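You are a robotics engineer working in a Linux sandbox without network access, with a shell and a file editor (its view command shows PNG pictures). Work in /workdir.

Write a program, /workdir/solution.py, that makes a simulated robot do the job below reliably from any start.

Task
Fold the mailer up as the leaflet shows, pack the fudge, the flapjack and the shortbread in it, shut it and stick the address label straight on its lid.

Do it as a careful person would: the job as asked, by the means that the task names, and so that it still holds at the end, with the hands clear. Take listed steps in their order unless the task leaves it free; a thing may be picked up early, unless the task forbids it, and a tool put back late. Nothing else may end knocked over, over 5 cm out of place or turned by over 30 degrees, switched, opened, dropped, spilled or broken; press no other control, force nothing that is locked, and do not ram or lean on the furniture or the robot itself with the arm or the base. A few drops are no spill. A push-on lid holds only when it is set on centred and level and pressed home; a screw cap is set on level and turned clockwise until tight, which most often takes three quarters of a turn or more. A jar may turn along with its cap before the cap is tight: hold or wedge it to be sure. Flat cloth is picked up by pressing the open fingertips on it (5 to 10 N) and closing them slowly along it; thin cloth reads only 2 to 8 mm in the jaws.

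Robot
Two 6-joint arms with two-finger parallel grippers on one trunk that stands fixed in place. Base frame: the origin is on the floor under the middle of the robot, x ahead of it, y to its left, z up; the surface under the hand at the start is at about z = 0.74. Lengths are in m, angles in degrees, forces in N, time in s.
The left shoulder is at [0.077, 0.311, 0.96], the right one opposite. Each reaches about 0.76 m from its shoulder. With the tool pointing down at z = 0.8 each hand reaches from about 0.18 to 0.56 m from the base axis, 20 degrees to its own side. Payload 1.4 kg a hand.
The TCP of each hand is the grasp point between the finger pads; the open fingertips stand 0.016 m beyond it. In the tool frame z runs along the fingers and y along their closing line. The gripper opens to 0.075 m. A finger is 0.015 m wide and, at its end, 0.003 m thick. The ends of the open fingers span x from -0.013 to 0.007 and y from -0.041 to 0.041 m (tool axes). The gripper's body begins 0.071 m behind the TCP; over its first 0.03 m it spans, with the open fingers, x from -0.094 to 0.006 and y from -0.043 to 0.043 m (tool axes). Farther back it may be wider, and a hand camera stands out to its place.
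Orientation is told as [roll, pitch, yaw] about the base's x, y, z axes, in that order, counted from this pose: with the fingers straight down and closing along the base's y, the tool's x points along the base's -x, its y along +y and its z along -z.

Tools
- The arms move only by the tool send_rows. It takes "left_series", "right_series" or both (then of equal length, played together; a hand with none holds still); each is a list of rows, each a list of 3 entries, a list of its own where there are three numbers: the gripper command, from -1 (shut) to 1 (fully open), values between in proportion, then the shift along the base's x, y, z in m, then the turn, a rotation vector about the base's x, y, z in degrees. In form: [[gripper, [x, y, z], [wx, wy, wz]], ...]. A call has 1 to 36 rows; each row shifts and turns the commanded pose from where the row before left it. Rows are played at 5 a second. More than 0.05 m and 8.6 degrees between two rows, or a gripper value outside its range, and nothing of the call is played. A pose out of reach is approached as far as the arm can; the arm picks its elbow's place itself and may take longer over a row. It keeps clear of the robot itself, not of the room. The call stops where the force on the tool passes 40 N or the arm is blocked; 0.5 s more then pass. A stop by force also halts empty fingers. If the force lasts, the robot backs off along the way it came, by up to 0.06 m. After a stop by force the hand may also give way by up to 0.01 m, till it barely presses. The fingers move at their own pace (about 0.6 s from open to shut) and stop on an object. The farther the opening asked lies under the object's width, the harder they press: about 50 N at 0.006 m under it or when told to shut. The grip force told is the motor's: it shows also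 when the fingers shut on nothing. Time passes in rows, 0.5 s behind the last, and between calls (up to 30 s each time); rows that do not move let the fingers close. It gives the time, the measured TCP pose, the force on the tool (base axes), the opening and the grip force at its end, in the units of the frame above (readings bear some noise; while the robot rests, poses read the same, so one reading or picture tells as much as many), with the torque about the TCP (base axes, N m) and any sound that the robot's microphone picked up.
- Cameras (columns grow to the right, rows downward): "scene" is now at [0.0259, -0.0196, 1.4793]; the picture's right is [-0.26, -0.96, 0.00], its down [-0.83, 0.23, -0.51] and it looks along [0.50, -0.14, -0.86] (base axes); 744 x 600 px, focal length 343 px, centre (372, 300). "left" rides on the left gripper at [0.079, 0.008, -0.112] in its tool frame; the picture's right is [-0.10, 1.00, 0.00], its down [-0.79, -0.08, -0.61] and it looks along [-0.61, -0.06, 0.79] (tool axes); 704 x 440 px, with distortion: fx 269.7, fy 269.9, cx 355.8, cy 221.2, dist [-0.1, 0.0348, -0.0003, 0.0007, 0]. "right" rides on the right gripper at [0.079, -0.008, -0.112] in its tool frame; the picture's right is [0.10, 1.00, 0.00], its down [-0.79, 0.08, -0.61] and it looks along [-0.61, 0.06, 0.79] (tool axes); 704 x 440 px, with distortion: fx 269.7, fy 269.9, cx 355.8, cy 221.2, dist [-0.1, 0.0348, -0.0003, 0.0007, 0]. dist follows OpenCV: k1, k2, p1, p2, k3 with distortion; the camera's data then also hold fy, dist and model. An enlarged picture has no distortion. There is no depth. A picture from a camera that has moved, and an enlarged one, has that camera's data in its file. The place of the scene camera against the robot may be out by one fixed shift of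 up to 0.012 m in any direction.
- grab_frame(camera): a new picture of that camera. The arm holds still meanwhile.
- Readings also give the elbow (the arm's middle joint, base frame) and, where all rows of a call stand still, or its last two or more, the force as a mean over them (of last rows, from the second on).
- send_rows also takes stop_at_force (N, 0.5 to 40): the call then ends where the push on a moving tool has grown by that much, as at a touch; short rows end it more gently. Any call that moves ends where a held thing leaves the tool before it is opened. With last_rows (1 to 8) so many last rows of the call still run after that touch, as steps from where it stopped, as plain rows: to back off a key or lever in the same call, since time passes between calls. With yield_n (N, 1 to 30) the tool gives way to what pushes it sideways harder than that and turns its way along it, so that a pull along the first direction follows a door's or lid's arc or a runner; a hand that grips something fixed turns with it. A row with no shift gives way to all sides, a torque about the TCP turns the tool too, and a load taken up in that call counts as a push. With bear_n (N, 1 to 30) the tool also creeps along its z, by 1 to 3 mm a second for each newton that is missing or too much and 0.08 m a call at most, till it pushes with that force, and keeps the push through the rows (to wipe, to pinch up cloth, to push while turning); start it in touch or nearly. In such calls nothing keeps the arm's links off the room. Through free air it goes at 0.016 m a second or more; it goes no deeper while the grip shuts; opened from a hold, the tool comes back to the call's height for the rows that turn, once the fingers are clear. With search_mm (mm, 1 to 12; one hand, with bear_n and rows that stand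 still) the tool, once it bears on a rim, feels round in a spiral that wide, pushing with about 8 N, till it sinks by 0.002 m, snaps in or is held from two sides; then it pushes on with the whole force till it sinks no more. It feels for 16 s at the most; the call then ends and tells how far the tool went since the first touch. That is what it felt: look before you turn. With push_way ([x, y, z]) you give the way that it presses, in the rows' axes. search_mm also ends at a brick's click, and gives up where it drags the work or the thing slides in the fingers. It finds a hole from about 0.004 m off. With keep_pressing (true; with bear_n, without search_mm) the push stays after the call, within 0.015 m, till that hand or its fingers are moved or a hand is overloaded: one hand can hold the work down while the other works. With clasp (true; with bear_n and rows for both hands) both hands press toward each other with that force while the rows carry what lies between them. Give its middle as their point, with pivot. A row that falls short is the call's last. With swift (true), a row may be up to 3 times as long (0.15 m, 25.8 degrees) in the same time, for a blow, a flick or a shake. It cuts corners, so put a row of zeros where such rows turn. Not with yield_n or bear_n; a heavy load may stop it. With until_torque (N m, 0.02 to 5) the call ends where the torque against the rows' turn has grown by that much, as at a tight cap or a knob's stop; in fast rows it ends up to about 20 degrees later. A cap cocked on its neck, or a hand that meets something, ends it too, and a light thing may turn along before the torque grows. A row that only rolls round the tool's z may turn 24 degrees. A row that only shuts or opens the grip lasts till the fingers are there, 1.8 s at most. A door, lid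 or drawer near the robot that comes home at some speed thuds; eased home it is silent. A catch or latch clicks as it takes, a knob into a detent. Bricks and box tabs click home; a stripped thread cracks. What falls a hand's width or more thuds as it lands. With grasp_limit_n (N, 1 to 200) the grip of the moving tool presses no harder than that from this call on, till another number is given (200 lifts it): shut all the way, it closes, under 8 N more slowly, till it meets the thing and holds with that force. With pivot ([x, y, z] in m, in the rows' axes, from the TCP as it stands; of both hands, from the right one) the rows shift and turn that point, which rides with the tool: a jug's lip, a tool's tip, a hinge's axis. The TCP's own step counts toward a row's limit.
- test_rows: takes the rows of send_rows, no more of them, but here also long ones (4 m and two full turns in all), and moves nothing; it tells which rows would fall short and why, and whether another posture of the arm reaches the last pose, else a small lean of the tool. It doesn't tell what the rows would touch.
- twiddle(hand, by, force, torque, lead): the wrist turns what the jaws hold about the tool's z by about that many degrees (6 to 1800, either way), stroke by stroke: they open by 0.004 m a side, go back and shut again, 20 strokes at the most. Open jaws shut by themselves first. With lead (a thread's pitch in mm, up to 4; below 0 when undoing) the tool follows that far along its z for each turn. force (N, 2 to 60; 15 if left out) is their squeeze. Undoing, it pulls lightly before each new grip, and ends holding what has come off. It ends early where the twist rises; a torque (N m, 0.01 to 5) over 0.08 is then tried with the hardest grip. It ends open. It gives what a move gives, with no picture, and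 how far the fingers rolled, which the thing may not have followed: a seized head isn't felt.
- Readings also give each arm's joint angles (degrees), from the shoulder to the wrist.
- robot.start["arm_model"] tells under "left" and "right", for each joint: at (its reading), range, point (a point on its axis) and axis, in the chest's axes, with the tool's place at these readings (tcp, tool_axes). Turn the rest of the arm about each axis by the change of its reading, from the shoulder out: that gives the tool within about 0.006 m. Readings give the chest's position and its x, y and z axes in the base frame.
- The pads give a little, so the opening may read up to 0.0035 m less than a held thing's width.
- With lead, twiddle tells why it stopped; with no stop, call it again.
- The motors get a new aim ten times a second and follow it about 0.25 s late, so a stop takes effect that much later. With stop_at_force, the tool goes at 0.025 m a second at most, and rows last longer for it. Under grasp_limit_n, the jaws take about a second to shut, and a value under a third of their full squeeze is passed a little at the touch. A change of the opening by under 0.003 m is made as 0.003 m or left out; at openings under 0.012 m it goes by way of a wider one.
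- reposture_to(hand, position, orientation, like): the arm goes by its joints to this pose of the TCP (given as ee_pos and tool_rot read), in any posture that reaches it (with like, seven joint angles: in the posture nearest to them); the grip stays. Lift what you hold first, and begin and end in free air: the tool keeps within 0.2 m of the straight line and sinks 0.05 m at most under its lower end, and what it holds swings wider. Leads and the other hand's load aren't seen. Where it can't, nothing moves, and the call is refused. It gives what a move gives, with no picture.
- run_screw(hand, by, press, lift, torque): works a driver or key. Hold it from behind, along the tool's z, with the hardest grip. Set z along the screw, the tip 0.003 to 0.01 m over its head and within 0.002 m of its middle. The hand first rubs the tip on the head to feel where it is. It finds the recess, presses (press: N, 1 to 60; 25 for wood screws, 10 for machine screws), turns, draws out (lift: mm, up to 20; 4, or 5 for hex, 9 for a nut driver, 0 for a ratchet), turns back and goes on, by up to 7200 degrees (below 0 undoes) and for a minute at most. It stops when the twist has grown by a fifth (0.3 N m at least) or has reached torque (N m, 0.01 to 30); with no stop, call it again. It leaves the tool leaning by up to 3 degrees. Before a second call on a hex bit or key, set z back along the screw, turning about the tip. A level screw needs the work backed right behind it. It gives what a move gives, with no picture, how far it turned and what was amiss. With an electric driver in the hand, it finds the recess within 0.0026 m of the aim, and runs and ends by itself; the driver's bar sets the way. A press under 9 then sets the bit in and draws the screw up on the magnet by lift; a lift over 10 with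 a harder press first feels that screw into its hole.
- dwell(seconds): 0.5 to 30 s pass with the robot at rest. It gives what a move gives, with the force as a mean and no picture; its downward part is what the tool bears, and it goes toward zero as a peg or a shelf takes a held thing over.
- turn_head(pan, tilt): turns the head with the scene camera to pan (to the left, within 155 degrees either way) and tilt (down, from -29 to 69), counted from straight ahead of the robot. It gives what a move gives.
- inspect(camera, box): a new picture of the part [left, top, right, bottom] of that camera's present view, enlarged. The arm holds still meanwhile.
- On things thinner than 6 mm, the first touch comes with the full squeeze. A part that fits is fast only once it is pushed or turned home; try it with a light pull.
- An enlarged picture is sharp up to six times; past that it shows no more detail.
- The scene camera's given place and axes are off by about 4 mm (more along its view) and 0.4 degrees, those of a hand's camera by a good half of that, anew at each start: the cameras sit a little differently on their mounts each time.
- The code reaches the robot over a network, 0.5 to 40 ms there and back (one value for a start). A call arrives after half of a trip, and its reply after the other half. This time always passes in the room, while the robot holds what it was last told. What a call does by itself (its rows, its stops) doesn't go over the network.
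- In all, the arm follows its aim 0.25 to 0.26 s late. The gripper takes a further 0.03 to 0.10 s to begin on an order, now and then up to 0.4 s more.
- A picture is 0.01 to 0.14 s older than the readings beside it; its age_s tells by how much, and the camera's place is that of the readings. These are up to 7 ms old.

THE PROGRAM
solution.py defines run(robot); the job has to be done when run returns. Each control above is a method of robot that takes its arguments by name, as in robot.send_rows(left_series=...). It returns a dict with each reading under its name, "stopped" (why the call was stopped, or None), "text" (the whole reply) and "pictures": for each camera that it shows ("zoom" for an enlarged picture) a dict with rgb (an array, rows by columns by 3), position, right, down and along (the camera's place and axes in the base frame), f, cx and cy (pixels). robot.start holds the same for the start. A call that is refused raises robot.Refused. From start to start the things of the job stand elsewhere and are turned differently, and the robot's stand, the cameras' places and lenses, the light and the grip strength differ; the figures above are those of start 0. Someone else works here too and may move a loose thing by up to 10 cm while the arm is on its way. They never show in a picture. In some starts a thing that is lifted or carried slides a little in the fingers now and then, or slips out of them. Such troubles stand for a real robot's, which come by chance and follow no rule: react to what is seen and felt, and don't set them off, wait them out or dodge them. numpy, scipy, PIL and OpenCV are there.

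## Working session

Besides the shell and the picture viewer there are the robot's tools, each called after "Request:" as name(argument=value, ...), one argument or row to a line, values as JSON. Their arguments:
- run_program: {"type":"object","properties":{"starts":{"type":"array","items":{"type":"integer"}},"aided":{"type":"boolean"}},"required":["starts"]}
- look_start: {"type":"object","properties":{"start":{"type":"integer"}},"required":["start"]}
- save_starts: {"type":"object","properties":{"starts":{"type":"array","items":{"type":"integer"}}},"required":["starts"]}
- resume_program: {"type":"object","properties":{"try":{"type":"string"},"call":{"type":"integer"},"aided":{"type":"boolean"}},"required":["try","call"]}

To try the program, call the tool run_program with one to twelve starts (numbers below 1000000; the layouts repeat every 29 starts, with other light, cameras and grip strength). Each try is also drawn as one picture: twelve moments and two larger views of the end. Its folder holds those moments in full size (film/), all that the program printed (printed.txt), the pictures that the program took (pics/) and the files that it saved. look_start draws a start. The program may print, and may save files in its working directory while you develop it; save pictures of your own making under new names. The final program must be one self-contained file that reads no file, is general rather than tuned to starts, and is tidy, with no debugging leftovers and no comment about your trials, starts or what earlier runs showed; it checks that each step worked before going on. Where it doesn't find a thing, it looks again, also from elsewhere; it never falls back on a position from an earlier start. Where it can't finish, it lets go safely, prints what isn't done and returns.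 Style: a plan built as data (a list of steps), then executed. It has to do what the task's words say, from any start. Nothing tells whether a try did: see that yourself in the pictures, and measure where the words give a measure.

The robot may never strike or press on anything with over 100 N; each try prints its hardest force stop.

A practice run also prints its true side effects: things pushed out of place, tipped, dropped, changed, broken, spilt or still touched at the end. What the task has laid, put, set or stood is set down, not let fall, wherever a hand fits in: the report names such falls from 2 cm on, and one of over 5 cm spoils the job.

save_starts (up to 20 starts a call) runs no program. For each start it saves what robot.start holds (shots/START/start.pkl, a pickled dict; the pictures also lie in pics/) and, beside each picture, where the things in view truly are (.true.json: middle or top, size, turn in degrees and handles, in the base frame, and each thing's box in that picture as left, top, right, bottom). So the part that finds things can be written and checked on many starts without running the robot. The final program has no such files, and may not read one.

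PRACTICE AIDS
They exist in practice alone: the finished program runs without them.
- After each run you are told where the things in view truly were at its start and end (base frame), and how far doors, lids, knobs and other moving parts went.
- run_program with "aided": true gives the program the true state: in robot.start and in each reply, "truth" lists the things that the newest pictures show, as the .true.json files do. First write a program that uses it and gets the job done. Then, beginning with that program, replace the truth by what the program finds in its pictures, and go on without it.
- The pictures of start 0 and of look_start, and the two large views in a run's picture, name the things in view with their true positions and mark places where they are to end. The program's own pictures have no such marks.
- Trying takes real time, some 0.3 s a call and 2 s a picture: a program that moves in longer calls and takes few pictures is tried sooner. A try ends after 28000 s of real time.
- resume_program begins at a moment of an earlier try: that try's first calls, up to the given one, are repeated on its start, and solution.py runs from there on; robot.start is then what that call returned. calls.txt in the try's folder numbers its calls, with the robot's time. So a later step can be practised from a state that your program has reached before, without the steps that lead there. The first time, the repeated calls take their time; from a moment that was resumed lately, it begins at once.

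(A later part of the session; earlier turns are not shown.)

```bash
cd /workdir; sed -n 1,420p src/d_job.py
```

```text
# ---------------------------------------------------------------- the job
WORK_X = 368
WALL = 68.7
LID, FLAP = 131, 249.4
LID_TOP, LABEL_X = 70, 20
ENTRY = 110                 # the flap's angle as its edge passes the front wall
DROOP = 33                  # the label's slope as it is brought over the lid
CARRY = 42                  # the fingers' height with a sweet, just clear of the other sweets
LID_GUESSES = [dict(lid=lid, flap=flap) for lid, flap in ((90., 88.), (75., 90.), (70., 55.), (58., 60.), (46., 66.), (35., 52.))]
FRONT_GUESSES = [dict(front=angle) for angle in (0., 18., 33., 48.)]
SOLE = V(.7, 0, 18.5)       # on the level of the fingers' lowest corner, under the middle of a sweet that is held at 30 degrees


def finger(hand, width):
    """The tip of the finger that faces the lid, when the hand stands over the front wall with its camera outward."""
    return V(-2, -SIDE[hand] * (width / 2 + 1.5), 16)


class Job(Rig):
    def survey(self):
        """Finds the mailer, learns the arms' errors on it, and notes what stands round it."""
        self.park()
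        self.take(self.robot.turn_head(pan=0, tilt=60))
        self.find_blank(ez=10, wx=.4, wy=.4)
        self.calibrate()
        self.stand_aside(*SIDE)
        sweets, label = [self.locate_sweet(name) for name in TINTS], self.locate_label()
        self.blocks = [Block(sweet.middle, sweet.way, size) for sweet in sweets for size in (V(120, 88, BOARD), SWEET + BOARD * Z)]
        self.blocks.append(Block(label.middle + 38 * label.way, label.way, FEEDER))
        self.park()

    def recover(self):
        """Lets go of everything, and finds out how the mailer lies."""
        for hand in list(self.grips):
            with suppress(Trouble):
                self.release_front(hand)
        if self.holds_sweet():
            with suppress(Trouble):
                self.move({'left': [self.now('left', SOLE).moved((CARD - self.now('left', SOLE).point[2]) * Z)]}, step=10, stop_at_force=15)
        self.withdraw()
        if self.rolled:
            self.look()
        elif self.blocks:
            self.look([{}] + FRONT_GUESSES + [dict(front=65.)], front=6, back=8, bearL=10, bearR=10)

    def locate_sweet(self, name):
        return self.search(name, 'left', lambda view, centre, radius: find_sweet(view, name, centre, radius, TABLE + BOARD), V(440, 270), 360)

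    def locate_label(self):
        return self.search('label', 'right', lambda view, centre, radius: find_label(view, centre, radius, TABLE + FEEDER[2]), V(410, -400), 280)

    # ------------------------------------------------------------ the front and back walls
    def front_pinch(self, hand, x, lean, tilt, width, press=17, jaws=None, push=0):
        """One fingertip in the front crease, with the jaws that wide; the other may push on the wall's edge."""
        s = SIDE[hand]
        R = spin(X, -tilt) @ spin(Y, s * lean) @ axes(-Z, s * X)
        return Aim(V(s * x, FRONT + 1.5, CARD), R, jaws or width, finger(hand, width) + 7 * X, V(0, push, -press))

    def best_pinch(self, frame):
        """The hand, the place along the front wall and the lean that pinch it best; and their merit, which is ease less lean."""
        def merit(style):
            aims = [self.front_pinch(*style, -3, OPEN).moved(-6 * Y), self.front_pinch(*style, -2, OPEN, 0).moved(70 * Z), self.front_pinch(*style, 38, 64)]
            return min(self.ease(style[0], aims, frame), 10) - style[2] / 5

        style = max(((hand, x, lean) for lean in (0, 10, 22) for x in (40, -40, 70, -70) for hand in SIDE), key=merit)
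        return style, merit(style)

    def nudge(self):
        """Brings the front wall into easier reach: pushes the flat mailer off by its edge, or drags it under two fingertips."""
        points, yaw = self.outline(), self.box['yaw']

        def cost(by):
            x, y, _ = self.frame.origin + self.frame.R @ by
            return max(0, 10 - self.room(points, x, y, yaw)) - self.best_pinch(frame_at(x, y, yaw))[1] + norm(by) / 20

        by = min([far * V(aside, 1, 0) for far in (25, 40, 60) for aside in (0, .3, -.3)] + [V(-30, 0, 0), V(30, 0, 0), V(0, -30, 0)], key=cost)
        hand = 'left' if self.box['y'] > 0 else 'right'
        if by[1] > 0:
            on, by, press = Aim(V(0, -142, 0), spin(X, -24) @ axes(-Z, -Y), OPEN), by + 10 * Y, 4
        else:
            on, by, press = Aim(V(SIDE[hand] * 30, -20, CARD), spin(Y, SIDE[hand] * 25) @ axes(-Z, SIDE[hand] * X), OPEN, TIP + 7 * X), 2 * by, 7
        pull = press * (.7 * unit(by) - Z)
        self.move({hand: [on.moved(V(0, 60, 150)), on.moved(V(0, 10, 70)), on.moved(15 * Z)]})
        self.move({hand: [on, on._replace(force=-press * Z), on._replace(force=pull), on.moved(by, force=pull)]}, step=10, rest=1)
        self.move({hand: [on.moved(by, force=-press * Z), on.moved(by), on.moved(by + 90 * Z)]})
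        self.park(hand)

    def work_lane(self):
        """The y at which the flat mailer can be drawn near and swung up."""
        return self.lane(WORK_X, -70, [(243 * s, y, z) for s in (1, -1) for y, z in ((-120, 0), (-90, 0), (70, 0), (95, 50))] + [(-258, -10, 16)])

    def hover_over_front(self):
        """Brings a hand over the front wall of the flat mailer. Gives how it is to pinch it."""
        for wanted in (5, 2, 0, -1, -2, -3):
            share = self.find_blank()
            expected, (style, merit) = self.frame, self.best_pinch(self.frame)
            if merit < wanted:
                self.nudge()
                continue
            self.move({style[0]: [self.front_pinch(*style, -2, OPEN, 0).moved(up * Z) for up in (100, 55)]}, rest=1)
            if self.look() > .8 * share and norm(self.frame.origin - expected.origin) < 8 and self.frame.R[0] @ expected.R[0] > cos(4):
                return style
            self.park(style[0])
        raise Trouble('no hand has got over the front wall')

    def tip_front(self, style, dip):
        """Pinches the front wall from its crease to its edge, with the outer finger dipped, and tips it up by one stroke."""
        hand, front = style[0], self.box['front']

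        def pinch(*how):                # a raised wall leaves room to keep the fingertip off it
            return self.front_pinch(*style, *how).moved(np.clip((front - 8) / 4, 0, 4.5) * Y)

        self.forget_trim(hand)
        most = next((tilt for tilt in (50, 46, 42) if self.ease(hand, [pinch(tilt, 64)]) > 2), 38)
        self.move({hand: [pinch(-2, OPEN, 0).moved(14 * Z)]})
        self.settle(hand)
        self.move({hand: [pinch(-dip, OPEN, press) for press in (0, 9, 13, 17)]}, step=7, rest=1)
        if front < 10:              # a flat crease is given time to yield
            push, stages = 3, ((12, 3, 6), (17, 3, 6), (23, 3, 6), (30, 2, 4), (most, 0, 1))
        else:
            push, stages = 0, ((most, 0, 1),)
        self.move({hand: [pinch(-dip, WALL * cos(front) + 1, 17, 44, push)]}, rest=5, grasp_limit_n=14)
        span = self.arm[hand].width
        for tilt, push, rest in stages:
            self.move({hand: [pinch(tilt, span, 17, 44, push)]}, turn=4.5, rest=rest)
            if front < 28 and self.arm[hand].width < 52:
                break
        else:
            self.box['front'] = .7 * front + .45 * most - 2
        back, span = .7 * tilt, self.arm[hand].width
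        opening = [pinch(back, width, 9) for width in np.linspace(span + 5, OPEN, 4)]
        self.move({hand: [pinch(back, span, 12, 44), *opening, pinch(back / 3, OPEN, 3), pinch(-2, OPEN, 0).moved(55 * Z)]}, rest=1)

    def raise_front(self):
        """Tips the front wall up till it can be taken by its faces."""
        style = self.hover_over_front()
        for dip in (3, 3, 2.5, 3.5, 3, 2, 4, 3, 3):
            self.look_down(style[0], [{}] + FRONT_GUESSES, front=6)
            if self.box['front'] > 38:
                break
            self.tip_front(style, dip if self.box['front'] < 10 else 2)
        self.move({style[0]: [self.aim(style[0]).moved(50 * Z)]})
        if self.box['front'] < 34:
            raise Trouble('the front wall does not come up')

    def draw_in(self):
        """Draws the mailer by its front wall to the working place, and squares it there."""
        if self.box['front'] < 34:
            self.raise_front()
        y = self.work_lane()

        def ease(style):
            aims = [self.wall_pinch(*style, OPEN, 5), self.wall_pinch(*style, 0), self.wall_pinch(*style, OPEN, 5).moved(70 * Z)]
            return min(self.ease(style[0], aims), self.ease(style[0], aims, frame_at(WORK_X, y)))

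        styles = [(hand, x, 13, lean) for hand in (self.nearer_hand(y), *SIDE) for lean in (25, 35, 45) for x in (70, 40, -40, -70)]
        style = max(styles, key=lambda style: min(ease(style), 3))
        self.park(OTHER[style[0]])
        self.grip_front(*style)
        self.slide(style[0], x=WORK_X, y=y, yaw=-90)
        if style != styles[0]:
            self.free_front()

    def wall_pinch(self, hand, x, z, lean, width, gap=0):
        """Fingers astride the upright front wall, with the one inside at a gap from it."""
        s = SIDE[hand]
        return Aim(V(s * x, FRONT + 3 + gap, z), spin(X, -3) @ spin(Y, s * lean) @ axes(-Z, s * X), width, finger(hand, max(width, CARD)))

    def grip_front(self, hand, x, z, lean):
        """Sets one fingertip in the front crease and closes the other on the wall, which stands it upright."""
        def pinch(*how):
            return self.wall_pinch(hand, x, z, lean, *how)

        wide = 30 if self.rolled else OPEN
        self.forget_trim(hand)
        self.move({hand: [pinch(wide, 5).moved((130 - z) * Z), pinch(wide, 5).moved((80 - z) * Z)]})
        self.move({hand: [pinch(wide, 5)] + [pinch(width) for width in np.arange(wide - 12, 8, -7)] + [pinch(0)]}, step=25, rest=2, grasp_limit_n=200)
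        self.box['front'] = 93.
        self.attach(hand, 'front')
        self.box['front'] = 90.
        self.check_card('the front wall', hand)
        self.move({hand: [self.carry(hand)]})

    def release_front(self, hand):
        """Opens the outer finger only, so that the wall springs back without moving the mailer, and lifts the hand."""
        inner = self.aim(hand).about(finger(hand, CARD))._replace(force=np.zeros(3))
        self.box['front'] = (46., 84., 89.)[len(self.rolled)]
        del self.grips[hand]
        widths = np.arange(13, 30 if self.rolled else OPEN, 8)
        self.move({hand: [inner.moved(min(width / 8, 5) * Y, width=width, at=finger(hand, width)) for width in widths]}, rest=1)
        self.move({hand: [self.aim(hand).moved(V(SIDE[hand] * 20, 0, 105 - inner.point[2]))]})

    def hold_front(self, hand, lean=32):
        """Has that hand hold the front wall, unless it does so firmly already."""
        if hand not in self.grips or self.arm[hand].squeeze < 25:
            self.free_front()
            self.look(front=5, back=10, lid=3)
            self.grip_front(hand, *((50, 40, 40) if self.rolled else (70, 13, lean)))

    def free_front(self):
        for hand in list(self.grips):
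            self.release_front(hand)
        self.park()

    def let_go(self, hand, back):
        """Opens the jaws and draws them off along the fingers."""
        free = self.aim(hand)._replace(width=30, force=np.zeros(3))
        self.move({hand: [free]}, rest=1)
        self.move({hand: [free.moved(-back * free.R[:, 2])]})

    def slide(self, hand, **place):
        """Draws the mailer over the table by the wall in that hand."""
        start, end = (V(box['x'], box['y'], box['yaw']) for box in (self.box, dict(self.box, **place)))
        path = [self.carry(hand, x=x, y=y, yaw=yaw).moved(8 * Z) for x, y, yaw in (start, self.waypoint(start, end), end)]
        self.move({hand: path + [self.carry(hand, **place)]}, step=25, turn=4, rest=1)
        self.box.update(place)
        self.shift((self.now(hand).point - self.aim(hand).point) * V(1, 1, 0))

    @staticmethod
    def nearer_hand(y):
        return 'left' if y > 8 else 'right'

    def fold_back(self):
        """Pins the back wall to the table, and swings the base over it by the front wall."""
        hand = next(iter(self.grips), self.nearer_hand(self.box['y']))
        other, s = OTHER[hand], SIDE[hand]
        if self.box['back'] > 45:
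            return
        self.hold_front(hand, 25)
        self.slide(hand, x=308, yaw=-90)

        def swing(up, wall, across, along):
            force = across * V(0, sin(up), cos(up)) + along * V(0, cos(up), -sin(up))
            return self.carry(hand, pitch=-up, front=wall - up).moved(2 * BACK * V(0, 1 - cos(up), sin(up)), force=force)

        pin = Aim(V(-s * 70, BACK + 56, CARD), spin(X, -12) @ spin(Y, -s * 25) @ axes(-Z, -s * X))
        self.move({other: [pin.moved(V(-s * 25, -10, 80)), pin.moved(15 * Z)]})
        self.move({other: [pin, pin._replace(force=-14 * Z)]}, step=8, rest=1)
        self.move({hand: [swing(up, 90 + up / 8, 2 + up / 30, 1) for up in (15, 30, 45, 60, 75, 93)]}, step=20, rest=1)
        self.insist(hand, Y, slacken=False)
        self.move({hand: [swing(93, 101, self.aim(hand).force[1], 12)]}, rest=1)
        self.insist(hand, Y, most=4, slacken=False)
        across = self.aim(hand).force[1] - 12 * cos(93)
        self.move({other: [pin, pin.moved(V(-s * 20, 10, 30)), pin.moved(V(-s * 120, 10, 130))]})
        self.move({hand: [swing(up, 102, across, along) for up, along in ((102, 10), (115, 7), (128, 5), (140, 5))]}, step=20, rest=1)
        self.wait(10)
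        back = (125, 2.5, 3), (105, 1.5, 3), (85, 0, 2), (60, 0, 0), (40, 0, 0), (20, 0, 0), (6, 0, 0)
        self.move({hand: [swing(up, 90 + up / 12, across, along) for up, across, along in back]}, step=20, rest=1)
        self.box['back'] = 65.
        self.slide(hand, x=WORK_X + 7)
        self.park(other)
        self.look([dict(back=back) for back in (65., 45., 20.)], back=6, lid=3, front=3, bearL=5, bearR=5)
        if self.box['back'] < 45:
            raise Trouble('the back wall has not stayed up')

    def set_back(self):
        """Bends the back wall nearly flat onto the base by its ear, so that it stays upright afterwards."""
        hand, other, s, ear = 'left', 'right', -1, 'bearL'
        grip = Aim(V(s * 130, BACK + 44, CARD / 2), axes(V(-s * cos(55), -sin(55), 0), Y))

        def bend(wall, kink=0, force=0):
            return self.on(ear, grip, back=wall, **{ear: -kink}).about(TIP - 20 * Z)._replace(force=-force * Z)

        self.hold_front(other)
        self.slide(other, x=WORK_X + 7, y=self.lane(WORK_X + 7, self.box['y'], [(s * 268, y, 42) for y in (-20, 10, 40)]), yaw=-90)
        astride = bend(self.box['back'] + 7, -self.box[ear])._replace(width=40)
        self.move({hand: [astride.moved(V(s * 90, 0, 70)), astride.moved(-45 * astride.R[:, 2])]})
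        self.settle(hand)
        self.move({hand: [astride, astride._replace(width=0)]}, step=15, rest=1, grasp_limit_n=200)
        self.check_card('the back ear', hand)
        self.release_front(other)
        self.park(other)
        arc = (80, 0, 4), (100, 0, 6), (120, 0, 8), (138, 14, 12), (147, 34, 16), (155, 54, 19)
        self.move({hand: [bend(*each) for each in arc]}, turn=5, rest=1)
        self.wait(12)
        self.move({hand: [bend(wall, kink, force / 2) for wall, kink, force in arc[-2:1:-1]] + [bend(105), bend(90)]}, turn=5, rest=1)
        self.let_go(hand, 60)
        self.move({hand: [self.aim(hand).moved(V(s * 90, -20, 40))]})
        self.park()
        self.box.update(front=42., **{ear: -20.})
        self.look([dict(back=back) for back in (90., 75.)], back=6, lid=3, front=8, bearL=8, bearR=8)
        if self.box['back'] < 78:
            raise Trouble('the back wall does not stand upright')

    # ------------------------------------------------------------ the side walls
    def fold_ears(self, hand):
        """Brings that side of the mailer where the hand has room, and turns its two ears in."""
        s, side, other = SIDE[hand], 'LR'[SIDE[hand] > 0], OTHER[hand]
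        self.hold_front(other)
        reach = [(s * x, y, z) for x, z in ((256, 16), (322, 60)) for y in (-40, 0, 30)]
        self.slide(other, x=380, y=self.lane(380, 0 if s > 0 else self.box['y'], reach), yaw=-90)
        self.look(back=5, lid=3, **{'bear' + side: 10})
        self.fold_ear(hand, 'back')
        if s < 0:
            self.draw_back_up(hand)
        self.fold_ear(hand, 'front')
        self.park(hand)
        self.look(back=5, lid=3, **{'bear' + side: 10, 'fear' + side: 10})

    def fold_ear(self, hand, wall):
        """Pushes an ear well past square with the shut fingers."""
        s = SIDE[hand]
        name = wall[0] + 'ear' + 'LR'[s > 0]

        def push(angle, off=5, force=0):
            face = self.on(name, Aim(V(s * 140, (BACK + 32) * (1 if wall == 'back' else -1), -off), np.eye(3), force=force * Z), **{name: angle})
            if wall == 'front':
                return face._replace(R=spin(Y, s * 38) @ axes(-Z, s * X))
            return face._replace(R=spin(Z, -s * .4 * min(angle, 150)) @ spin(Y, s * 42) @ axes(-Z, -Y))

        first = int(min(self.box[name], 0))
        start = push(first, 22)
        self.move({hand: [start.moved(V(s * 70, 0, 90)), start.moved(V(s * 30, 0, 30)), start]})
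        self.move({hand: [push(angle, force=.5 + angle / 100) for angle in np.linspace(first, 164 if wall == 'back' else 134, 14)]}, rest=1)
        self.wait(8 if wall == 'back' else 4)
        self.move({hand: [push(angle, off) for angle, off in ((130, 5), (110, 8), (90, 14), (80, 24))]})
        self.move({hand: [self.aim(hand).moved(V(s * 50, -30 * (wall == 'back'), 70))]})
        self.box[name] = 80.

    def draw_back_up(self, hand):
        """Draws the back wall upright by its folded ear."""
        grip = Aim(V(SIDE[hand] * 97, BACK + 31, 33), axes(V(0, -cos(46), -sin(46)), Z))
        astride = self.on('back', grip, back=78).moved(SIDE[hand] * 4 * X, width=42)
        self.move({hand: [astride.moved(-70 * astride.R[:, 2]), astride]})
        self.move({hand: [self.on('back', grip, back=78)]}, rest=2, grasp_limit_n=200)
        self.move({hand: [self.on('back', grip, back=angle) for angle in (84, 96)]}, turn=4, rest=2)
        self.move({hand: [self.on('back', grip, back=88)]})
        self.let_go(hand, 70)

    @staticmethod
    def over_side(hand, x, z, lean, width=0, inward=0, down=0, finger=-1):
        """The hand across its side wall, with the inner (-1) or outer (1) fingertip that far out and up."""
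        s = SIDE[hand]
        R = spin(X, 15) @ spin(Y, s * lean) @ axes(-Z, -Y)
        at = V(-2, np.sign(R[0, 1]) * s * finger * (width / 2 + 1.5 * (finger < 0)), 16)
        return Aim(V(s * x, -20, z), R, width, at, V(-s * inward, 0, -down))

    def roll_side(self, hand):
        """Lifts a side wall and rolls it over the ears, with one finger on each of its halves."""
        s, side, other = SIDE[hand], 'LR'[SIDE[hand] > 0], OTHER[hand]
        halves = [name + side for name in ('outer', 'top', 'inner')]

        def tip(*how):
            return self.over_side(hand, *how)

        def astride(z, width, inward, down, lean, x=101):
            return self.over_side(hand, x, z, lean, width, inward, down, 1)

        def braced(force):
            return [self.carry(other)._replace(force=s * force * X)]

        if hand in self.rolled:
            return
        self.hold_front(other)
        if self.box[halves[0]]:
            self.look([dict(zip(halves, angles)) for angles in ((0., 0., 0.), (25., 25., 15.), (45., 48., 45.))], **dict.fromkeys(halves, 10))
        flat = self.box[halves[0]] < 25
        self.box.update(dict.fromkeys(halves, 45.))
        if flat:
            self.move({other: [self.carry(other, roll=-s * 10).moved((98 * sin(10) + 2) * Z)], hand: [tip(262, 110, 28)]})
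            self.move({hand: [tip(259, 24, 28), tip(240, 17, 34), tip(225, 16, 42)]}, step=20)
            self.move({hand: [tip(217, 52, 48)], other: [self.carry(other)]}, step=15)
            path = [tip(185, 80, 48, 20, 1, -1), tip(140, 98, 40, 50, 2.5, -.5), tip(92, 108, 25, 70, 4, 0), tip(68, 100, 18, 70, 5, 3)]
        else:
            self.move({hand: [astride(z, OPEN, 0, 0, 55, 195) for z in (110, 32)]})
            path = [astride(32, OPEN, 1, 0, 55, 140), astride(40, OPEN, 3, 0, 50, 106), astride(52, OPEN, 4, 3, 30, 106)]
        self.move({hand: path + [tip(52, 84, 14, 66, 5, 6), tip(50, 68, 12, 62, 4, 7)], other: braced(2)}, step=12, rest=1)
        self.move({hand: [astride(54, 46, 8, 8, 8), astride(42, 40, 8, 10, 3)], other: braced(4)}, step=6, rest=1)
        self.move({hand: [astride(28, 34, 8, 10, 2), astride(16, 32, 8, 7, 2)]}, step=6, rest=1)
        self.latch(hand)
        self.rolled.append(hand)
        self.box.update(dict.fromkeys(halves + ['fear' + side, 'bear' + side], 90.), back=89.)
        self.move({hand: [self.aim(hand)._replace(width=22)]}, rest=2, grasp_limit_n=200)
        self.let_go(hand, 80)

    def latch(self, hand):
        """Squeezes the rolled wall, and slides down it with a light grip, which draws its tabs into the slots."""
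        def astride(z, width, inward, down):
            return self.over_side(hand, 101, z, 0, width, inward, down, 1)

        shut, clicks = astride(18, 9, 0, 0)._replace(width=0), self.clicks
        for grip in (13, 17, 10, 13):
            self.insist(hand, -Z, 4, 6, False)
            self.move({hand: [astride(16, 20, 6, 3), shut], OTHER[hand]: [self.carry(OTHER[hand])]}, step=6, rest=4, grasp_limit_n=200)
            if self.arm[hand].width < 7:
                raise Trouble('the side wall is not in the jaws')
            if self.arm[hand].width < 11:
                self.move({hand: [shut]}, rest=3, grasp_limit_n=grip)
                for force in (10, 18, 24, 30):
                    if self.clicks < clicks + 2 and self.now(hand).point[2] > 8:
                        self.move({hand: [shut._replace(force=-force * Z)]}, rest=2)
                self.move({hand: [shut.moved((self.now(hand).point - shut.point) * Z, force=-3 * Z)]}, rest=1)
            if self.clicks > clicks:
                return
            self.move({hand: [astride(16, 26, 6, 3)]}, rest=2, grasp_limit_n=200)
        raise Trouble('the tabs have not clicked into their slots')

    def seat_side(self, hand):
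        """Presses a side wall home by its ridge."""
        s = SIDE[hand]
        ridge = Aim(V(s * 93, -12, 71), spin(Y, s * 10) @ axes(-Z, s * X), 40)
        self.move({hand: [ridge.moved(V(s * 10, -10, 28)), ridge.moved(12 * Z)]})
        self.move({hand: [ridge._replace(force=-force * Z) for force in (0, 7, 14, 20)]}, step=8, rest=3)
        self.move({hand: [ridge, ridge.moved(V(s * 10, -10, 40))]})
        self.park(hand)
        if self.clicks < 2 * len(self.rolled):
            raise Trouble('one tab has not clicked into its slot')

    # ------------------------------------------------------------ packing
    def bring_to_sweets(self):
        self.hold_front('left')
        nearest = min(block.middle[1] for block in self.blocks[:-1])
        self.slide('left', x=380, y=self.lane(380, np.clip(nearest - 280, -60, 40)), yaw=-90)
        self.free_front()
        self.look(back=2, lid=8, flap=5)

    def astride_sweet(self, sweet):
        """An aim astride a sweet that leans along it, as it must to fit in the mailer later; None if it is out of reach."""
        way = sweet.way * np.sign(sweet.way[1])
```

```bash
cd /workdir; sed -n 420,860p src/d_job.py
```

```text
        way = sweet.way * np.sign(sweet.way[1])
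        for lean in (0, 4, -4, 8, -8):
            for end in (1, -1):
                R = spin(way, -lean) @ axes(-Z * cos(30) - end * way * sin(30), end * way)
                aim = self.frame.into(Aim(sweet.middle, R, 72, SOLE))
                if self.ease('left', [aim.moved(-20 * Z), aim.moved(75 * Z)]) > 1.5:
                    return aim

    def draw_near(self, sweet):
        """Hooks a sweet that lies too far off and draws it toward the robot."""
        out = unit(cross(sweet.way, Z) * np.sign(sweet.way[1]))
        hook = self.frame.into(Aim(sweet.middle + 38 * out, axes(out * sin(42) - Z * cos(42), -out), 0, TIP + 7 * X))
        by = -80 * out @ self.frame.R
        self.move({'left': [hook.moved(by + 90 * Z), hook.moved(30 * Z)]})
        self.settle('left')
        self.move({'left': [hook, hook.moved(by), hook.moved(by * .85 + 25 * Z), hook.moved(by + 110 * Z)]}, step=12)

    def gaps_beside(self, name, sweet):
        """The room that the other sweets leave at the two long sides of this one, each toward that side."""
        view = self.zoom(sweet.middle, 150)
        others = [find_sweet(view, other, sweet.middle, 150, TABLE + BOARD) for other in TINTS if other != name]
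        blocks = [Block(other.middle, other.way, SWEET) for other in others if other]
        sides = cross(sweet.way, Z), cross(Z, sweet.way)
        edge = sweet.middle * V(1, 1, 0) + np.outer((-12, 12), sweet.way)
        return sorted(((clearance(edge + SWEET[1] / 2 * side, blocks), side @ self.frame.R) for side in sides), key=lambda gap: gap[0])

    def turn_away(self, grip, side):
        """Pushes a sweet by one corner, so that it turns away from another that lies too close on that side."""
        along = cross(side, Z) * np.sign(cross(side, Z) @ grip.R[:, 2])
        start = grip.moved(19 * side - 62 * along, width=0)
        self.move({'left': [start.moved(60 * Z), start.moved(25 * Z)]}, rest=2)
        self.settle('left')
        self.move({'left': [start, start.moved(36 * along)]}, step=8, rest=1)
        self.move({'left': [start.moved(25 * along), start.moved(25 * along + 70 * Z)]})

    def hover_over_sweet(self, name):
        """Brings the left hand over a sweet. Gives an aim astride it at which the fingers miss the other sweets."""
        hand, earlier = 'left', None
        for _ in range(5):
            expected = self.locate_sweet(name)
            grip, ((gap, side), (other_gap, _)) = self.astride_sweet(expected), self.gaps_beside(name, expected)
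            if not grip:
                self.draw_near(expected)
            elif gap < 7:
                self.turn_away(grip, side)
            else:
                self.move({hand: [grip.moved(90 * Z), grip.moved(34 * Z - 30 * grip.R[:, 2])]}, rest=1)
                sweet = find_sweet(self.hand_view(hand), name, expected.middle, 170, TABLE + BOARD) or earlier
                earlier = expected          # where glare hides it from the hand, two like finds of the scene camera will do
                grip = sweet and norm(sweet.middle - expected.middle) < 15 and abs(sweet.way @ expected.way) > cos(10) and self.astride_sweet(sweet)
                if grip:
                    near, far = (min((room - 3) / 2, 12) for room in (gap, other_gap))
                    return grip.moved((near - far) / 2 * side, width=SWEET[1] + near + far)
            self.stand_aside(hand)
        raise Trouble(f'the hand has not got over the {name}')

    def pick(self, name):
        """Takes a sweet by its long sides. Gives how high above its foot the fingers hold it."""
        hand, grip = 'left', self.hover_over_sweet(name)
        self.move({hand: [grip.moved(22 * Z)]})
        self.settle(hand)
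        self.move({hand: [grip, grip.moved(-22 * Z)]}, step=10, rest=1)
        floor = self.now(hand).point[2]
        if floor > BOARD + 9:
            raise Trouble(f'the fingers have not got past the {name}')
        grip = grip.moved((floor + 5 - grip.point[2]) * Z)
        self.move({hand: [grip.moved(4 * Z), grip]})
        self.move({hand: [grip._replace(width=0)]}, rest=3, grasp_limit_n=12)
        height = self.now(hand).point[2] - floor
        self.check_held(name)
        self.move({hand: [grip.moved((CARRY - grip.point[2]) * Z, width=0)]})
        self.check_held(name)
        return height

    def holds_sweet(self):
        arm = self.arm['left']
        return not arm.aim.width and abs(arm.width - SWEET[1]) < 7 and arm.squeeze > 3

    def check_held(self, name):
        if not self.holds_sweet() or self.arm['left'].squeeze < 9:
            raise Trouble(f'the {name} is not firmly in the jaws')

    def packed(self, name):
        return share_inside(self.zoom(self.frame.origin, 190), name, self.frame) > .3

    def pack(self, name, x):
        """Lays a sweet in the mailer, that far from its middle. The last one goes between the others, which the fingers cannot pass."""
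        hand = 'left'
        self.stand_aside(hand)
        if self.packed(name):
            return
        height = self.pick(name)
        inside = Aim(V(x, 3, CARD + height if x else CARD + SWEET[2] + 3), axes(V(0, sin(30), -cos(30)), -Y), 0, SOLE)
        beside = max((inside._replace(point=V(-225, y, CARRY)) for y in range(-20, 70, 10)), key=lambda aim: min(self.ease(hand, [aim]), 8))
        self.move({hand: [beside]})
        self.check_held(name)
        self.look(lid=8)
        low, high, over = (inside._replace(point=point) for point in (V(-195, 0, CARRY + 12), V(-160, -8, 94), V(x, -5, 98)))
        self.move({hand: [low, high, over, over, inside.moved(25 * Z)]}, step=45)
        if self.holds_sweet():
            self.settle(hand)
            self.move({hand: [inside.moved(-2 * Z)]}, step=10, rest=1)
            self.move({hand: [inside._replace(width=55)]}, rest=2)
            self.move({hand: [inside.moved(25 * Z, width=55)]}, step=12)
        self.leave_box()
        if not self.packed(name):
            raise Trouble(f'the {name} is not in the mailer')

    def spread(self):
        """Parts the first two sweets with the opening jaws."""
        hand = 'left'
        inside = Aim(V(0, 13, CARD + 3), axes(V(0, sin(38), -cos(38)), -Y), 0, TIP + 7 * X)
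        self.move({hand: [inside.moved(V(-150, -40, 110)), inside.moved(V(0, -20, 100)), inside.moved(28 * Z)]}, rest=1)
        self.settle(hand)
        self.move({hand: [inside]}, step=10, rest=1, grasp_limit_n=200)
        self.move({hand: [inside._replace(width=width) for width in (12, 22, 32, 40, 46)]}, rest=1)
        self.move({hand: [inside.moved(25 * Z, width=42)]}, step=12)
        self.leave_box()

    def leave_box(self):
        now = self.aim('left')
        above = now.moved(V(0, -15, 105 - now.point[2]))
        self.move({'left': [above, above.moved(V(-170, -20, 20))]})

    # ------------------------------------------------------------ shutting
    def bring_to_hands(self):
        self.hold_front('right')
        self.slide('right', x=450, y=self.lane(450, -25), yaw=-90)
        self.free_front()

    def fold_flap(self, hand='right'):
        """Takes the tuck flap by its faces and tips it past square, bearing down on the lid so that the mailer stays put."""
        self.look(lid=8, flap=5)
        s, upright = SIDE[hand], 90 - self.box['back']

        def hold(angle, lid=0, width=0, force=0):
            grip = Aim(V(s * 22, FLAP + 44, CARD / 2), axes(V(-s * sin(33), -cos(33), 0), s * X), width)
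            return self.on('flap', grip, lid=upright + lid, flap=angle)._replace(force=-force * Z)

        astride = hold(16, self.box['lid'] - upright, 50).moved(12 * Y)
        self.move({hand: [astride.moved(V(s * 70, -50, 70)), astride.moved(-45 * astride.R[:, 2])]})
        self.settle(hand)
        self.move({hand: [astride, astride.moved(-6 * Y, width=28), hold(12, 4)]}, step=12, rest=2, grasp_limit_n=200)
        self.check_card('the tuck flap', hand)
        self.move({hand: [hold(35, 0, 0, 3), hold(60, -3, 0, 5), hold(80, -6, 0, 5), hold(98, -10, 0, 5)]}, turn=5, rest=1)
        self.wait(6)
        self.move({hand: [hold(78, -4, 0, 3), hold(56), hold(56, 0, 24), hold(56, 0, 24)]})
        free = self.aim(hand)
        self.move({hand: [free.moved(-35 * free.R[:, 2]), free.moved(V(s * 120, -40, 50))]})
        self.box.update(lid=upright + 2, flap=53.)
        self.park()

    def wing_grip(self, hand, angle, lid=0, width=0):
        s = SIDE[hand]
        wing = 'wing' + 'LR'[s > 0]
        aim = Aim(V(s * 127, LID + 78, CARD / 2), axes(V(-s * cos(37), -sin(37), 0), -Y), width, force=angle / 60 * Z * (width == 0))
        return self.on(wing, aim, **{wing: angle, 'lid': 90 - self.box['back'] + lid})

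    def leave_wing(self, hand):
        s, free = SIDE[hand], self.aim(hand)._replace(width=13, force=np.zeros(3))
        clear = free.moved(-34 * free.R[:, 2] + s * 3 * X)
        self.move({hand: [free]}, rest=2)
        self.move({hand: [clear]}, step=15)
        self.move({hand: [clear.moved(V(s * 90, 10, 60), R=spin(Z, s * 45) @ spin(X, -30) @ clear.R)]})

    def lid_point(self, panel, reach, lid, flap=0):
        """A point on the outside of the lid or its flap, that far beyond the crease between them."""
        return self.on(panel, Aim(V(8, FLAP + reach, 0), np.eye(3)), lid=lid, flap=flap).point

    @staticmethod
    def bracket(point, tilt, width, ahead, down, finger=1):
        """The right hand with its front (1) or back (-1) fingertip at that point."""
        return Aim(point, spin(X, tilt) @ spin(Y, 20) @ axes(-Z, X), width, V(-2, finger * width / 2, 18), V(0, ahead, -down))

    def tuck_wings(self):
        """Turns both wings in at once, so that the mailer itself is not turned, and leads the lid down till they are inside."""
        def both(*steps):
            return {hand: [self.wing_grip(hand, *step) for step in steps] for hand in SIDE}

        def bear(lid, down=0):
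            return self.bracket(self.lid_point('flap', 12, lid, 52 + 2 * down), 0, 30, 0, down)

        self.look(lid=8, flap=12)
        astride = both((8, self.box['lid'] + self.box['back'] - 90, 44))
        self.move({hand: [aim.moved(-back * aim.R[:, 2]) for back in (90, 50)] for hand, (aim,) in astride.items()})
        self.settle(*SIDE)
        self.move({hand: [aim, aim._replace(width=0)] for hand, (aim,) in astride.items()}, step=15, rest=2, grasp_limit_n=200)
        self.check_card('a wing', *SIDE)
        self.move(both((25,), (45,), (65,), (80,), (93,)), turn=5, rest=1)
        self.move(both((93, 12), (92, 24), (91, 33)), step=6, turn=4, rest=1)
        self.box.update(wingL=89., wingR=89., lid=31.)
        self.leave_wing('right')
        self.look(lid=4, flap=8)
        above = bear(self.box['lid'])
        self.move({'right': [above.moved(V(150, -20, 50)), above.moved(V(0, -10, 40)), above.moved(12 * Z)]})
        self.settle('right')
        self.move({'right': [above, bear(32, 2.5)]}, step=6, rest=1)
        self.leave_wing('left')
        for each in (35, 4), (42, 4), (50, 3):
            self.move({'right': [bear(*each)]}, step=5, rest=1)
        self.insist('right', -Z, 3, 4)
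        self.wait(3)
        self.move({'right': [bear(40), bear(36).moved(25 * Z), bear(36).moved(V(150, -20, 50))]}, step=25)
        self.box['lid'] = 36.

    def pin_mailer(self, hand, x):
        """Bears on the ridge of that hand's side wall, that far from the middle, so that the mailer does not slide."""
        s = SIDE[hand]
        for more in (0, -3, 4):
            ridge = Aim(V(s * (x + more), -5, 72), spin(Y, s * 27) @ axes(-Z, -Y))
            self.move({hand: [ridge.moved(V(s * 50, 0, 60)), ridge.moved(V(s * 4, 0, 14))]})
            self.settle(hand)
            self.move({hand: [ridge._replace(force=-force * Z) for force in (0, 7, 14)]}, step=8, rest=1)
            if self.now(hand).point[2] > 67.5:
                return
        raise Trouble('the fingers slip off the ridge')

    def unpin_mailer(self, hand):
        off = self.aim(hand)._replace(force=np.zeros(3))
        self.move({hand: [off, off.moved(V(SIDE[hand] * 15, 0, 20)), off.moved(V(SIDE[hand] * 90, 0, 70))]})

    def lift_lid(self):
        """Lifts a lid that has come down with its flap outside, by a fingertip under that flap."""
        def under(lid, flap, by):
            return self.label_grip(0, 0, 30, 35).moved(self.lid_point('flap', 62, lid, flap) + V(25, *by))

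        lid, flap = self.box['lid'], self.box['flap']
        self.move({'right': [under(lid, flap, (-25, 60)), under(lid, flap, (-22, -30))]})
        self.move({'right': [under(lid, flap, (18, -30))]}, step=12)
        self.move({'right': [under(angle, 48, (20, -10))._replace(force=2 * Z) for angle in np.linspace(lid, 42, 5)]}, step=10, rest=1)
        self.wait(4)
        self.move({'right': [under(52, 50, (20, -25)), under(52, 50, (-40, -25)), under(52, 50, (-40, 50))]}, step=15)
        self.park('right')
        self.box['lid'] = 46.

    def bracketed(self):
        """The lid's and the flap's angle, by where the right hand's two fingertips lie on them."""
        front, back = (self.now('right', V(-2, side * self.arm['right'].width / 2, 18)).point - V(0, BACK, LID_TOP) for side in (1, -1))
        lid = atan(-back[1], back[2])
        flap = front + 1.5 * Y - (FLAP - LID) * V(0, -sin(lid), cos(lid))
        return lid, atan(-flap[1], flap[2]) % 360 - lid

    def tuck_flap(self):
        """Folds the flap with one fingertip, and with the other on the lid lowers the flap's edge behind the front wall."""
        hand = 'right'

        def fold(lid, flap, ahead=0, down=0, reach=42):
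            return self.bracket(self.lid_point('flap', reach, lid, flap), max(lid - 46, -3), 60, ahead, down)

        def press(lid, tilt, width, down):
            return self.bracket(self.lid_point('lid', -58, lid), tilt, width, 0, down, -1)

        self.look(LID_GUESSES[2:], lid=6, flap=8)
        self.pin_mailer('left', 91.5)
        if self.box['lid'] > 57:
            self.lift_lid()
            self.look(LID_GUESSES[2:], lid=6, flap=8)
        lid, flap = self.box['lid'] - 2, self.box['flap'] + 3
        above = fold(lid, flap)
        self.move({hand: [above.moved(45 * Z), above.moved(14 * Z)]})
        self.settle(hand)
        self.move({hand: [above]}, step=6)
        sag = 0
        for each in ((lid + 50) / 2, 68, 0, 2), (49, 82, 1.2, 2.5), (51, 96, 2.6, 2.8), (52, 106, 3.3, 2.8):
            self.move({hand: [fold(*each).moved(sag * Z)]}, step=5, rest=1)
            sag += np.clip((fold(*each).point - self.now(hand).point)[2] - 1, 0, 6)
        goal, ahead, down = 52, 3.3, 2.8
        for _ in range(14):         # folded less the flap lands on the wall, and folded more it wedges in the jaws
            lid, flap = self.bracketed()
            if lid > 63:
                break
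            if flap > 106 or goal > 60:
                down = down + 1 if goal > lid + 3 else max(down, 3.5)
                ahead -= 1.2 if goal == 52 else .4
                goal = min(goal + 5, 69)
            ahead = np.clip(ahead + np.clip((ENTRY - flap) / 5, -1.5, 1), -1, 8)
            self.move({hand: [fold(goal, ENTRY, ahead, min(down, 9)).moved(sag * Z)]}, step=5, rest=1)
        if lid < 61:
            raise Trouble('the flap does not go in behind the front wall')
        for each in (69, 16, 68, 4), (73, 9, 75, 5), (80, 3, 75, 7):
            self.move({hand: [press(*each)]}, step=5, turn=4, rest=1)
        self.unpin_mailer('left')
        self.move({hand: [press(92, 0, 75, 10)]}, step=5, turn=4, rest=1)
        self.wait(10)
        light = self.aim(hand)._replace(force=np.zeros(3))
        self.move({hand: [light, light.moved(70 * Z)]}, step=15)
        self.park()
        if self.look(LID_GUESSES, lid=4, flap=4) < .6 or self.box['lid'] < 86 or self.box['flap'] < 80:
            raise Trouble('the lid has not stayed shut')
        self.box.update(lid=91., flap=88.)

    # ------------------------------------------------------------ the label
    @staticmethod
    def label_grip(y, z, pitch, slant, width=0):
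        """An aim for the tip of the right hand's lower finger, in the frame of a label that lies level."""
        R = spin(X, -pitch) @ axes(V(-sin(slant), cos(slant), 0), -X)
        return Aim(V(0, y, z), R, width, V(-2, -np.sign(R[2, 1]) * width / 2, 16))

    def peel_label(self):
        """Pinches the label's overhang and peels it off the feeder. Gives the slant at which the fingers hold it."""
        hand, top = 'right', FEEDER[2]
        self.stand_aside(hand)
        label = self.locate_label()
        for _ in range(3):
            feeder = frame_at(*label.middle[:2], atan(label.way[1], label.way[0]) - 90)
            style = max(((45, 15), (45, 10), (55, 15), (45, 20), (58, 20), (45, 5), (58, 27)), key=lambda style: min(5, self.ease(
                hand, [self.label_grip(y, top + z, *style, 36) for y, z in ((-68, -17), (-70, 40), (-30, 0), (-12, 70))], feeder)))
            self.move({hand: [self.label_grip(-70, top + z, *style, 36) for z in (70, 20)]}, feeder, rest=1)
            expected, label = label, find_label(self.hand_view(hand), label.middle, 170, TABLE + top)
            if not label:
                raise Trouble('the label is not ahead of the hand')
            if norm(label.middle - expected.middle) < 12 and label.way @ expected.way > cos(8):
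                break
            self.move({hand: [self.label_grip(-70, top + 70, *style, 36)]}, feeder)
        feeder = frame_at(*label.middle[:2], atan(label.way[1], label.way[0]) - 90)
        self.move({hand: [self.label_grip(-68, top - 17, *style, 36)]}, feeder)
        self.settle(hand)
        self.move({hand: [self.label_grip(-32, top - 17, *style, 36)]}, feeder, step=12, rest=1)
        self.settle(hand)
        self.move({hand: [self.label_grip(-30, top, *style, 36)]}, feeder, step=6, rest=1)
        self.move({hand: [self.label_grip(-30, top, *style, width) for width in (30, 24, 18, 12, 0)]}, feeder, rest=2, grasp_limit_n=200)
        self.move({hand: [self.label_grip(y, top + z, *style) for y, z in ((-22, 22), (-12, 48), (-12, 70))]}, feeder, step=6, rest=1)
        self.move({hand: [self.label_grip(-12, top + 100, *style)]}, feeder)
        return style[1]

    @staticmethod
    def on_label(x, y, down=0, along=0):
        """The left hand's shut fingertips on the lid, that far from the label's middle."""
        return Aim(V(LABEL_X + x, y, LID_TOP), spin(X, 12) @ spin(Y, -45) @ axes(-Z, -Y), force=V(0, along, -down))

    def label_on_lid(self):
        """The label as it lies on the lid, in the mailer's frame; None if it is not there."""
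        self.look(lid=2)
        middle = self.frame.out(self.on_label(0, 0)).point
        label = find_label(self.zoom(middle, 130), middle, 110, middle[2])
        return label and label._replace(middle=(label.middle - self.frame.origin) @ self.frame.R, way=label.way @ self.frame.R)

    def label_in_jaws(self):
        """How far the held label lies aside of the fingertip, and by how much it is turned."""
        tip = self.arm['right'].now().point
        line = hanging_label(self.zoom(tip, 130), tip, self.frame.R, DROOP)
        if not line and self.arm['right'].width < .15:
            raise Trouble('the label is not in the jaws')
        return line or (0, 0)

    def stick_label(self):
        """Lays the label on the lid from its far end on, and pins it while the fingers slide out."""
        if self.label_on_lid():
            return
        slant, pin = self.peel_label(), self.on_label(-12, 30)
        free, aside, turned = 68, 0, 0

        def hold(rise, width=0, back=0):
            aim = self.label_grip(45 - np.sqrt(free ** 2 - min(rise, free * sin(DROOP)) ** 2) - back, LID_TOP + rise, 30, slant, width)
            return aim._replace(point=spin(Z, -turned) @ aim.point + (LABEL_X - aside) * X, R=spin(Z, -turned) @ aim.R)

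        self.look(lid=2)
        self.move({'right': [hold(100), hold(60)]}, rest=1)
        aside, turned = self.label_in_jaws()
        self.move({'right': [hold(54)]})
        self.settle('right')
        self.move({'right': [hold(rise) for rise in (free * sin(DROOP), 28, 18, 6)]}, step=6, rest=1)
        self.move({'left': [pin.moved(V(-108, 0, 110)), pin.moved(40 * Z), pin.moved(12 * Z)]})
        self.move({'left': [pin, pin._replace(force=-5 * Z)]}, step=6, rest=2)
        self.move({'right': [hold(6, 20)]}, rest=2)
        self.move({'right': [hold(6, 20, 45)]}, step=6, rest=1)
        self.move({'right': [hold(6, 20, 45).moved(V(60, -10, 70))], 'left': [pin._replace(force=-5 * Z)]})
        self.move({'left': [pin, pin.moved(70 * Z)]}, step=15)
        self.park()
        if not self.label_on_lid():
            raise Trouble('the label is not on the lid')

    def rub_label(self):
        """Rubs the label down in three strokes, while the other hand keeps the mailer in place."""
        label = self.label_on_lid()
        aside, ahead = np.clip(label.middle[:2] - V(LABEL_X, 0), -12, 12) if label else (0, 0)
        self.pin_mailer('right', 88)
        self.move({'left': [self.on_label(-120, 38).moved(110 * Z), self.on_label(0, 38).moved(40 * Z)]})
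        for x in (0, -20, 20):
            stroke = [self.on_label(aside + x, ahead + y, *push) for y, *push in ((38, 0), (38, 5), (38, 5), (34, 5, -2), (-40, 5, -2), (-40, 5), (-40, 0))]
            self.move({'left': [stroke[0].moved(12 * Z)]})
            self.move({'left': stroke + [stroke[-1].moved(14 * Z)]}, step=10)
        self.move({'left': [self.aim('left').moved(V(-40, 0, 60))]})
        self.unpin_mailer('right')
        self.park()
        label = self.label_on_lid()
        if not label:
            raise Trouble('the label is not on the lid')
        print(f'The label lies {abs(atan(*label.way[:2])):.1f} degrees off straight.')


PLAN = (
    ('find the mailer and the things round it', Job.survey),
    ('raise the front wall', Job.raise_front),
    ('draw the mailer near', Job.draw_in),
    ('raise the back wall', Job.fold_back),
    ('crease the back wall', Job.set_back),
    ('turn in the left ears', Job.fold_ears, 'left'),
    ('roll in the left wall', Job.roll_side, 'left'),
    ('press the left wall home', Job.seat_side, 'left'),
    ('turn in the right ears', Job.fold_ears, 'right'),
    ('roll in the right wall', Job.roll_side, 'right'),
    ('press the right wall home', Job.seat_side, 'right'),
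    ('bring the mailer to the sweets', Job.bring_to_sweets),
    ('pack the fudge', Job.pack, 'fudge', 35),
    ('pack the flapjack', Job.pack, 'flapjack', -35),
    ('make room between them', Job.spread),
    ('pack the shortbread', Job.pack, 'shortbread', 0),
    ('bring the mailer between the hands', Job.bring_to_hands),
    ('fold the tuck flap', Job.fold_flap),
    ('tuck in the wings', Job.tuck_wings),
    ('tuck in the flap and shut the lid', Job.tuck_flap),
    ('stick the label on', Job.stick_label),
    ('rub the label down', Job.rub_label),
)
TRIES = 4


def attempt(job, what, step, *details):
    """Carries out a step; after trouble the hands let go and it is begun anew."""
    for _ in range(TRIES):
        try:
            step(job, *details)
            return True
        except (Trouble, job.robot.Refused) as trouble:
            print(f'Trying to {what}: {trouble}.')
            job.recover()
    return False


def run(robot):
    job = Job(robot)
    for k, step in enumerate(PLAN):
        if not attempt(job, *step):
            print('Not done:', '; '.join(what for what, *_ in PLAN[k:]))
            return
    print('The mailer is folded, packed, shut and labelled.')
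```

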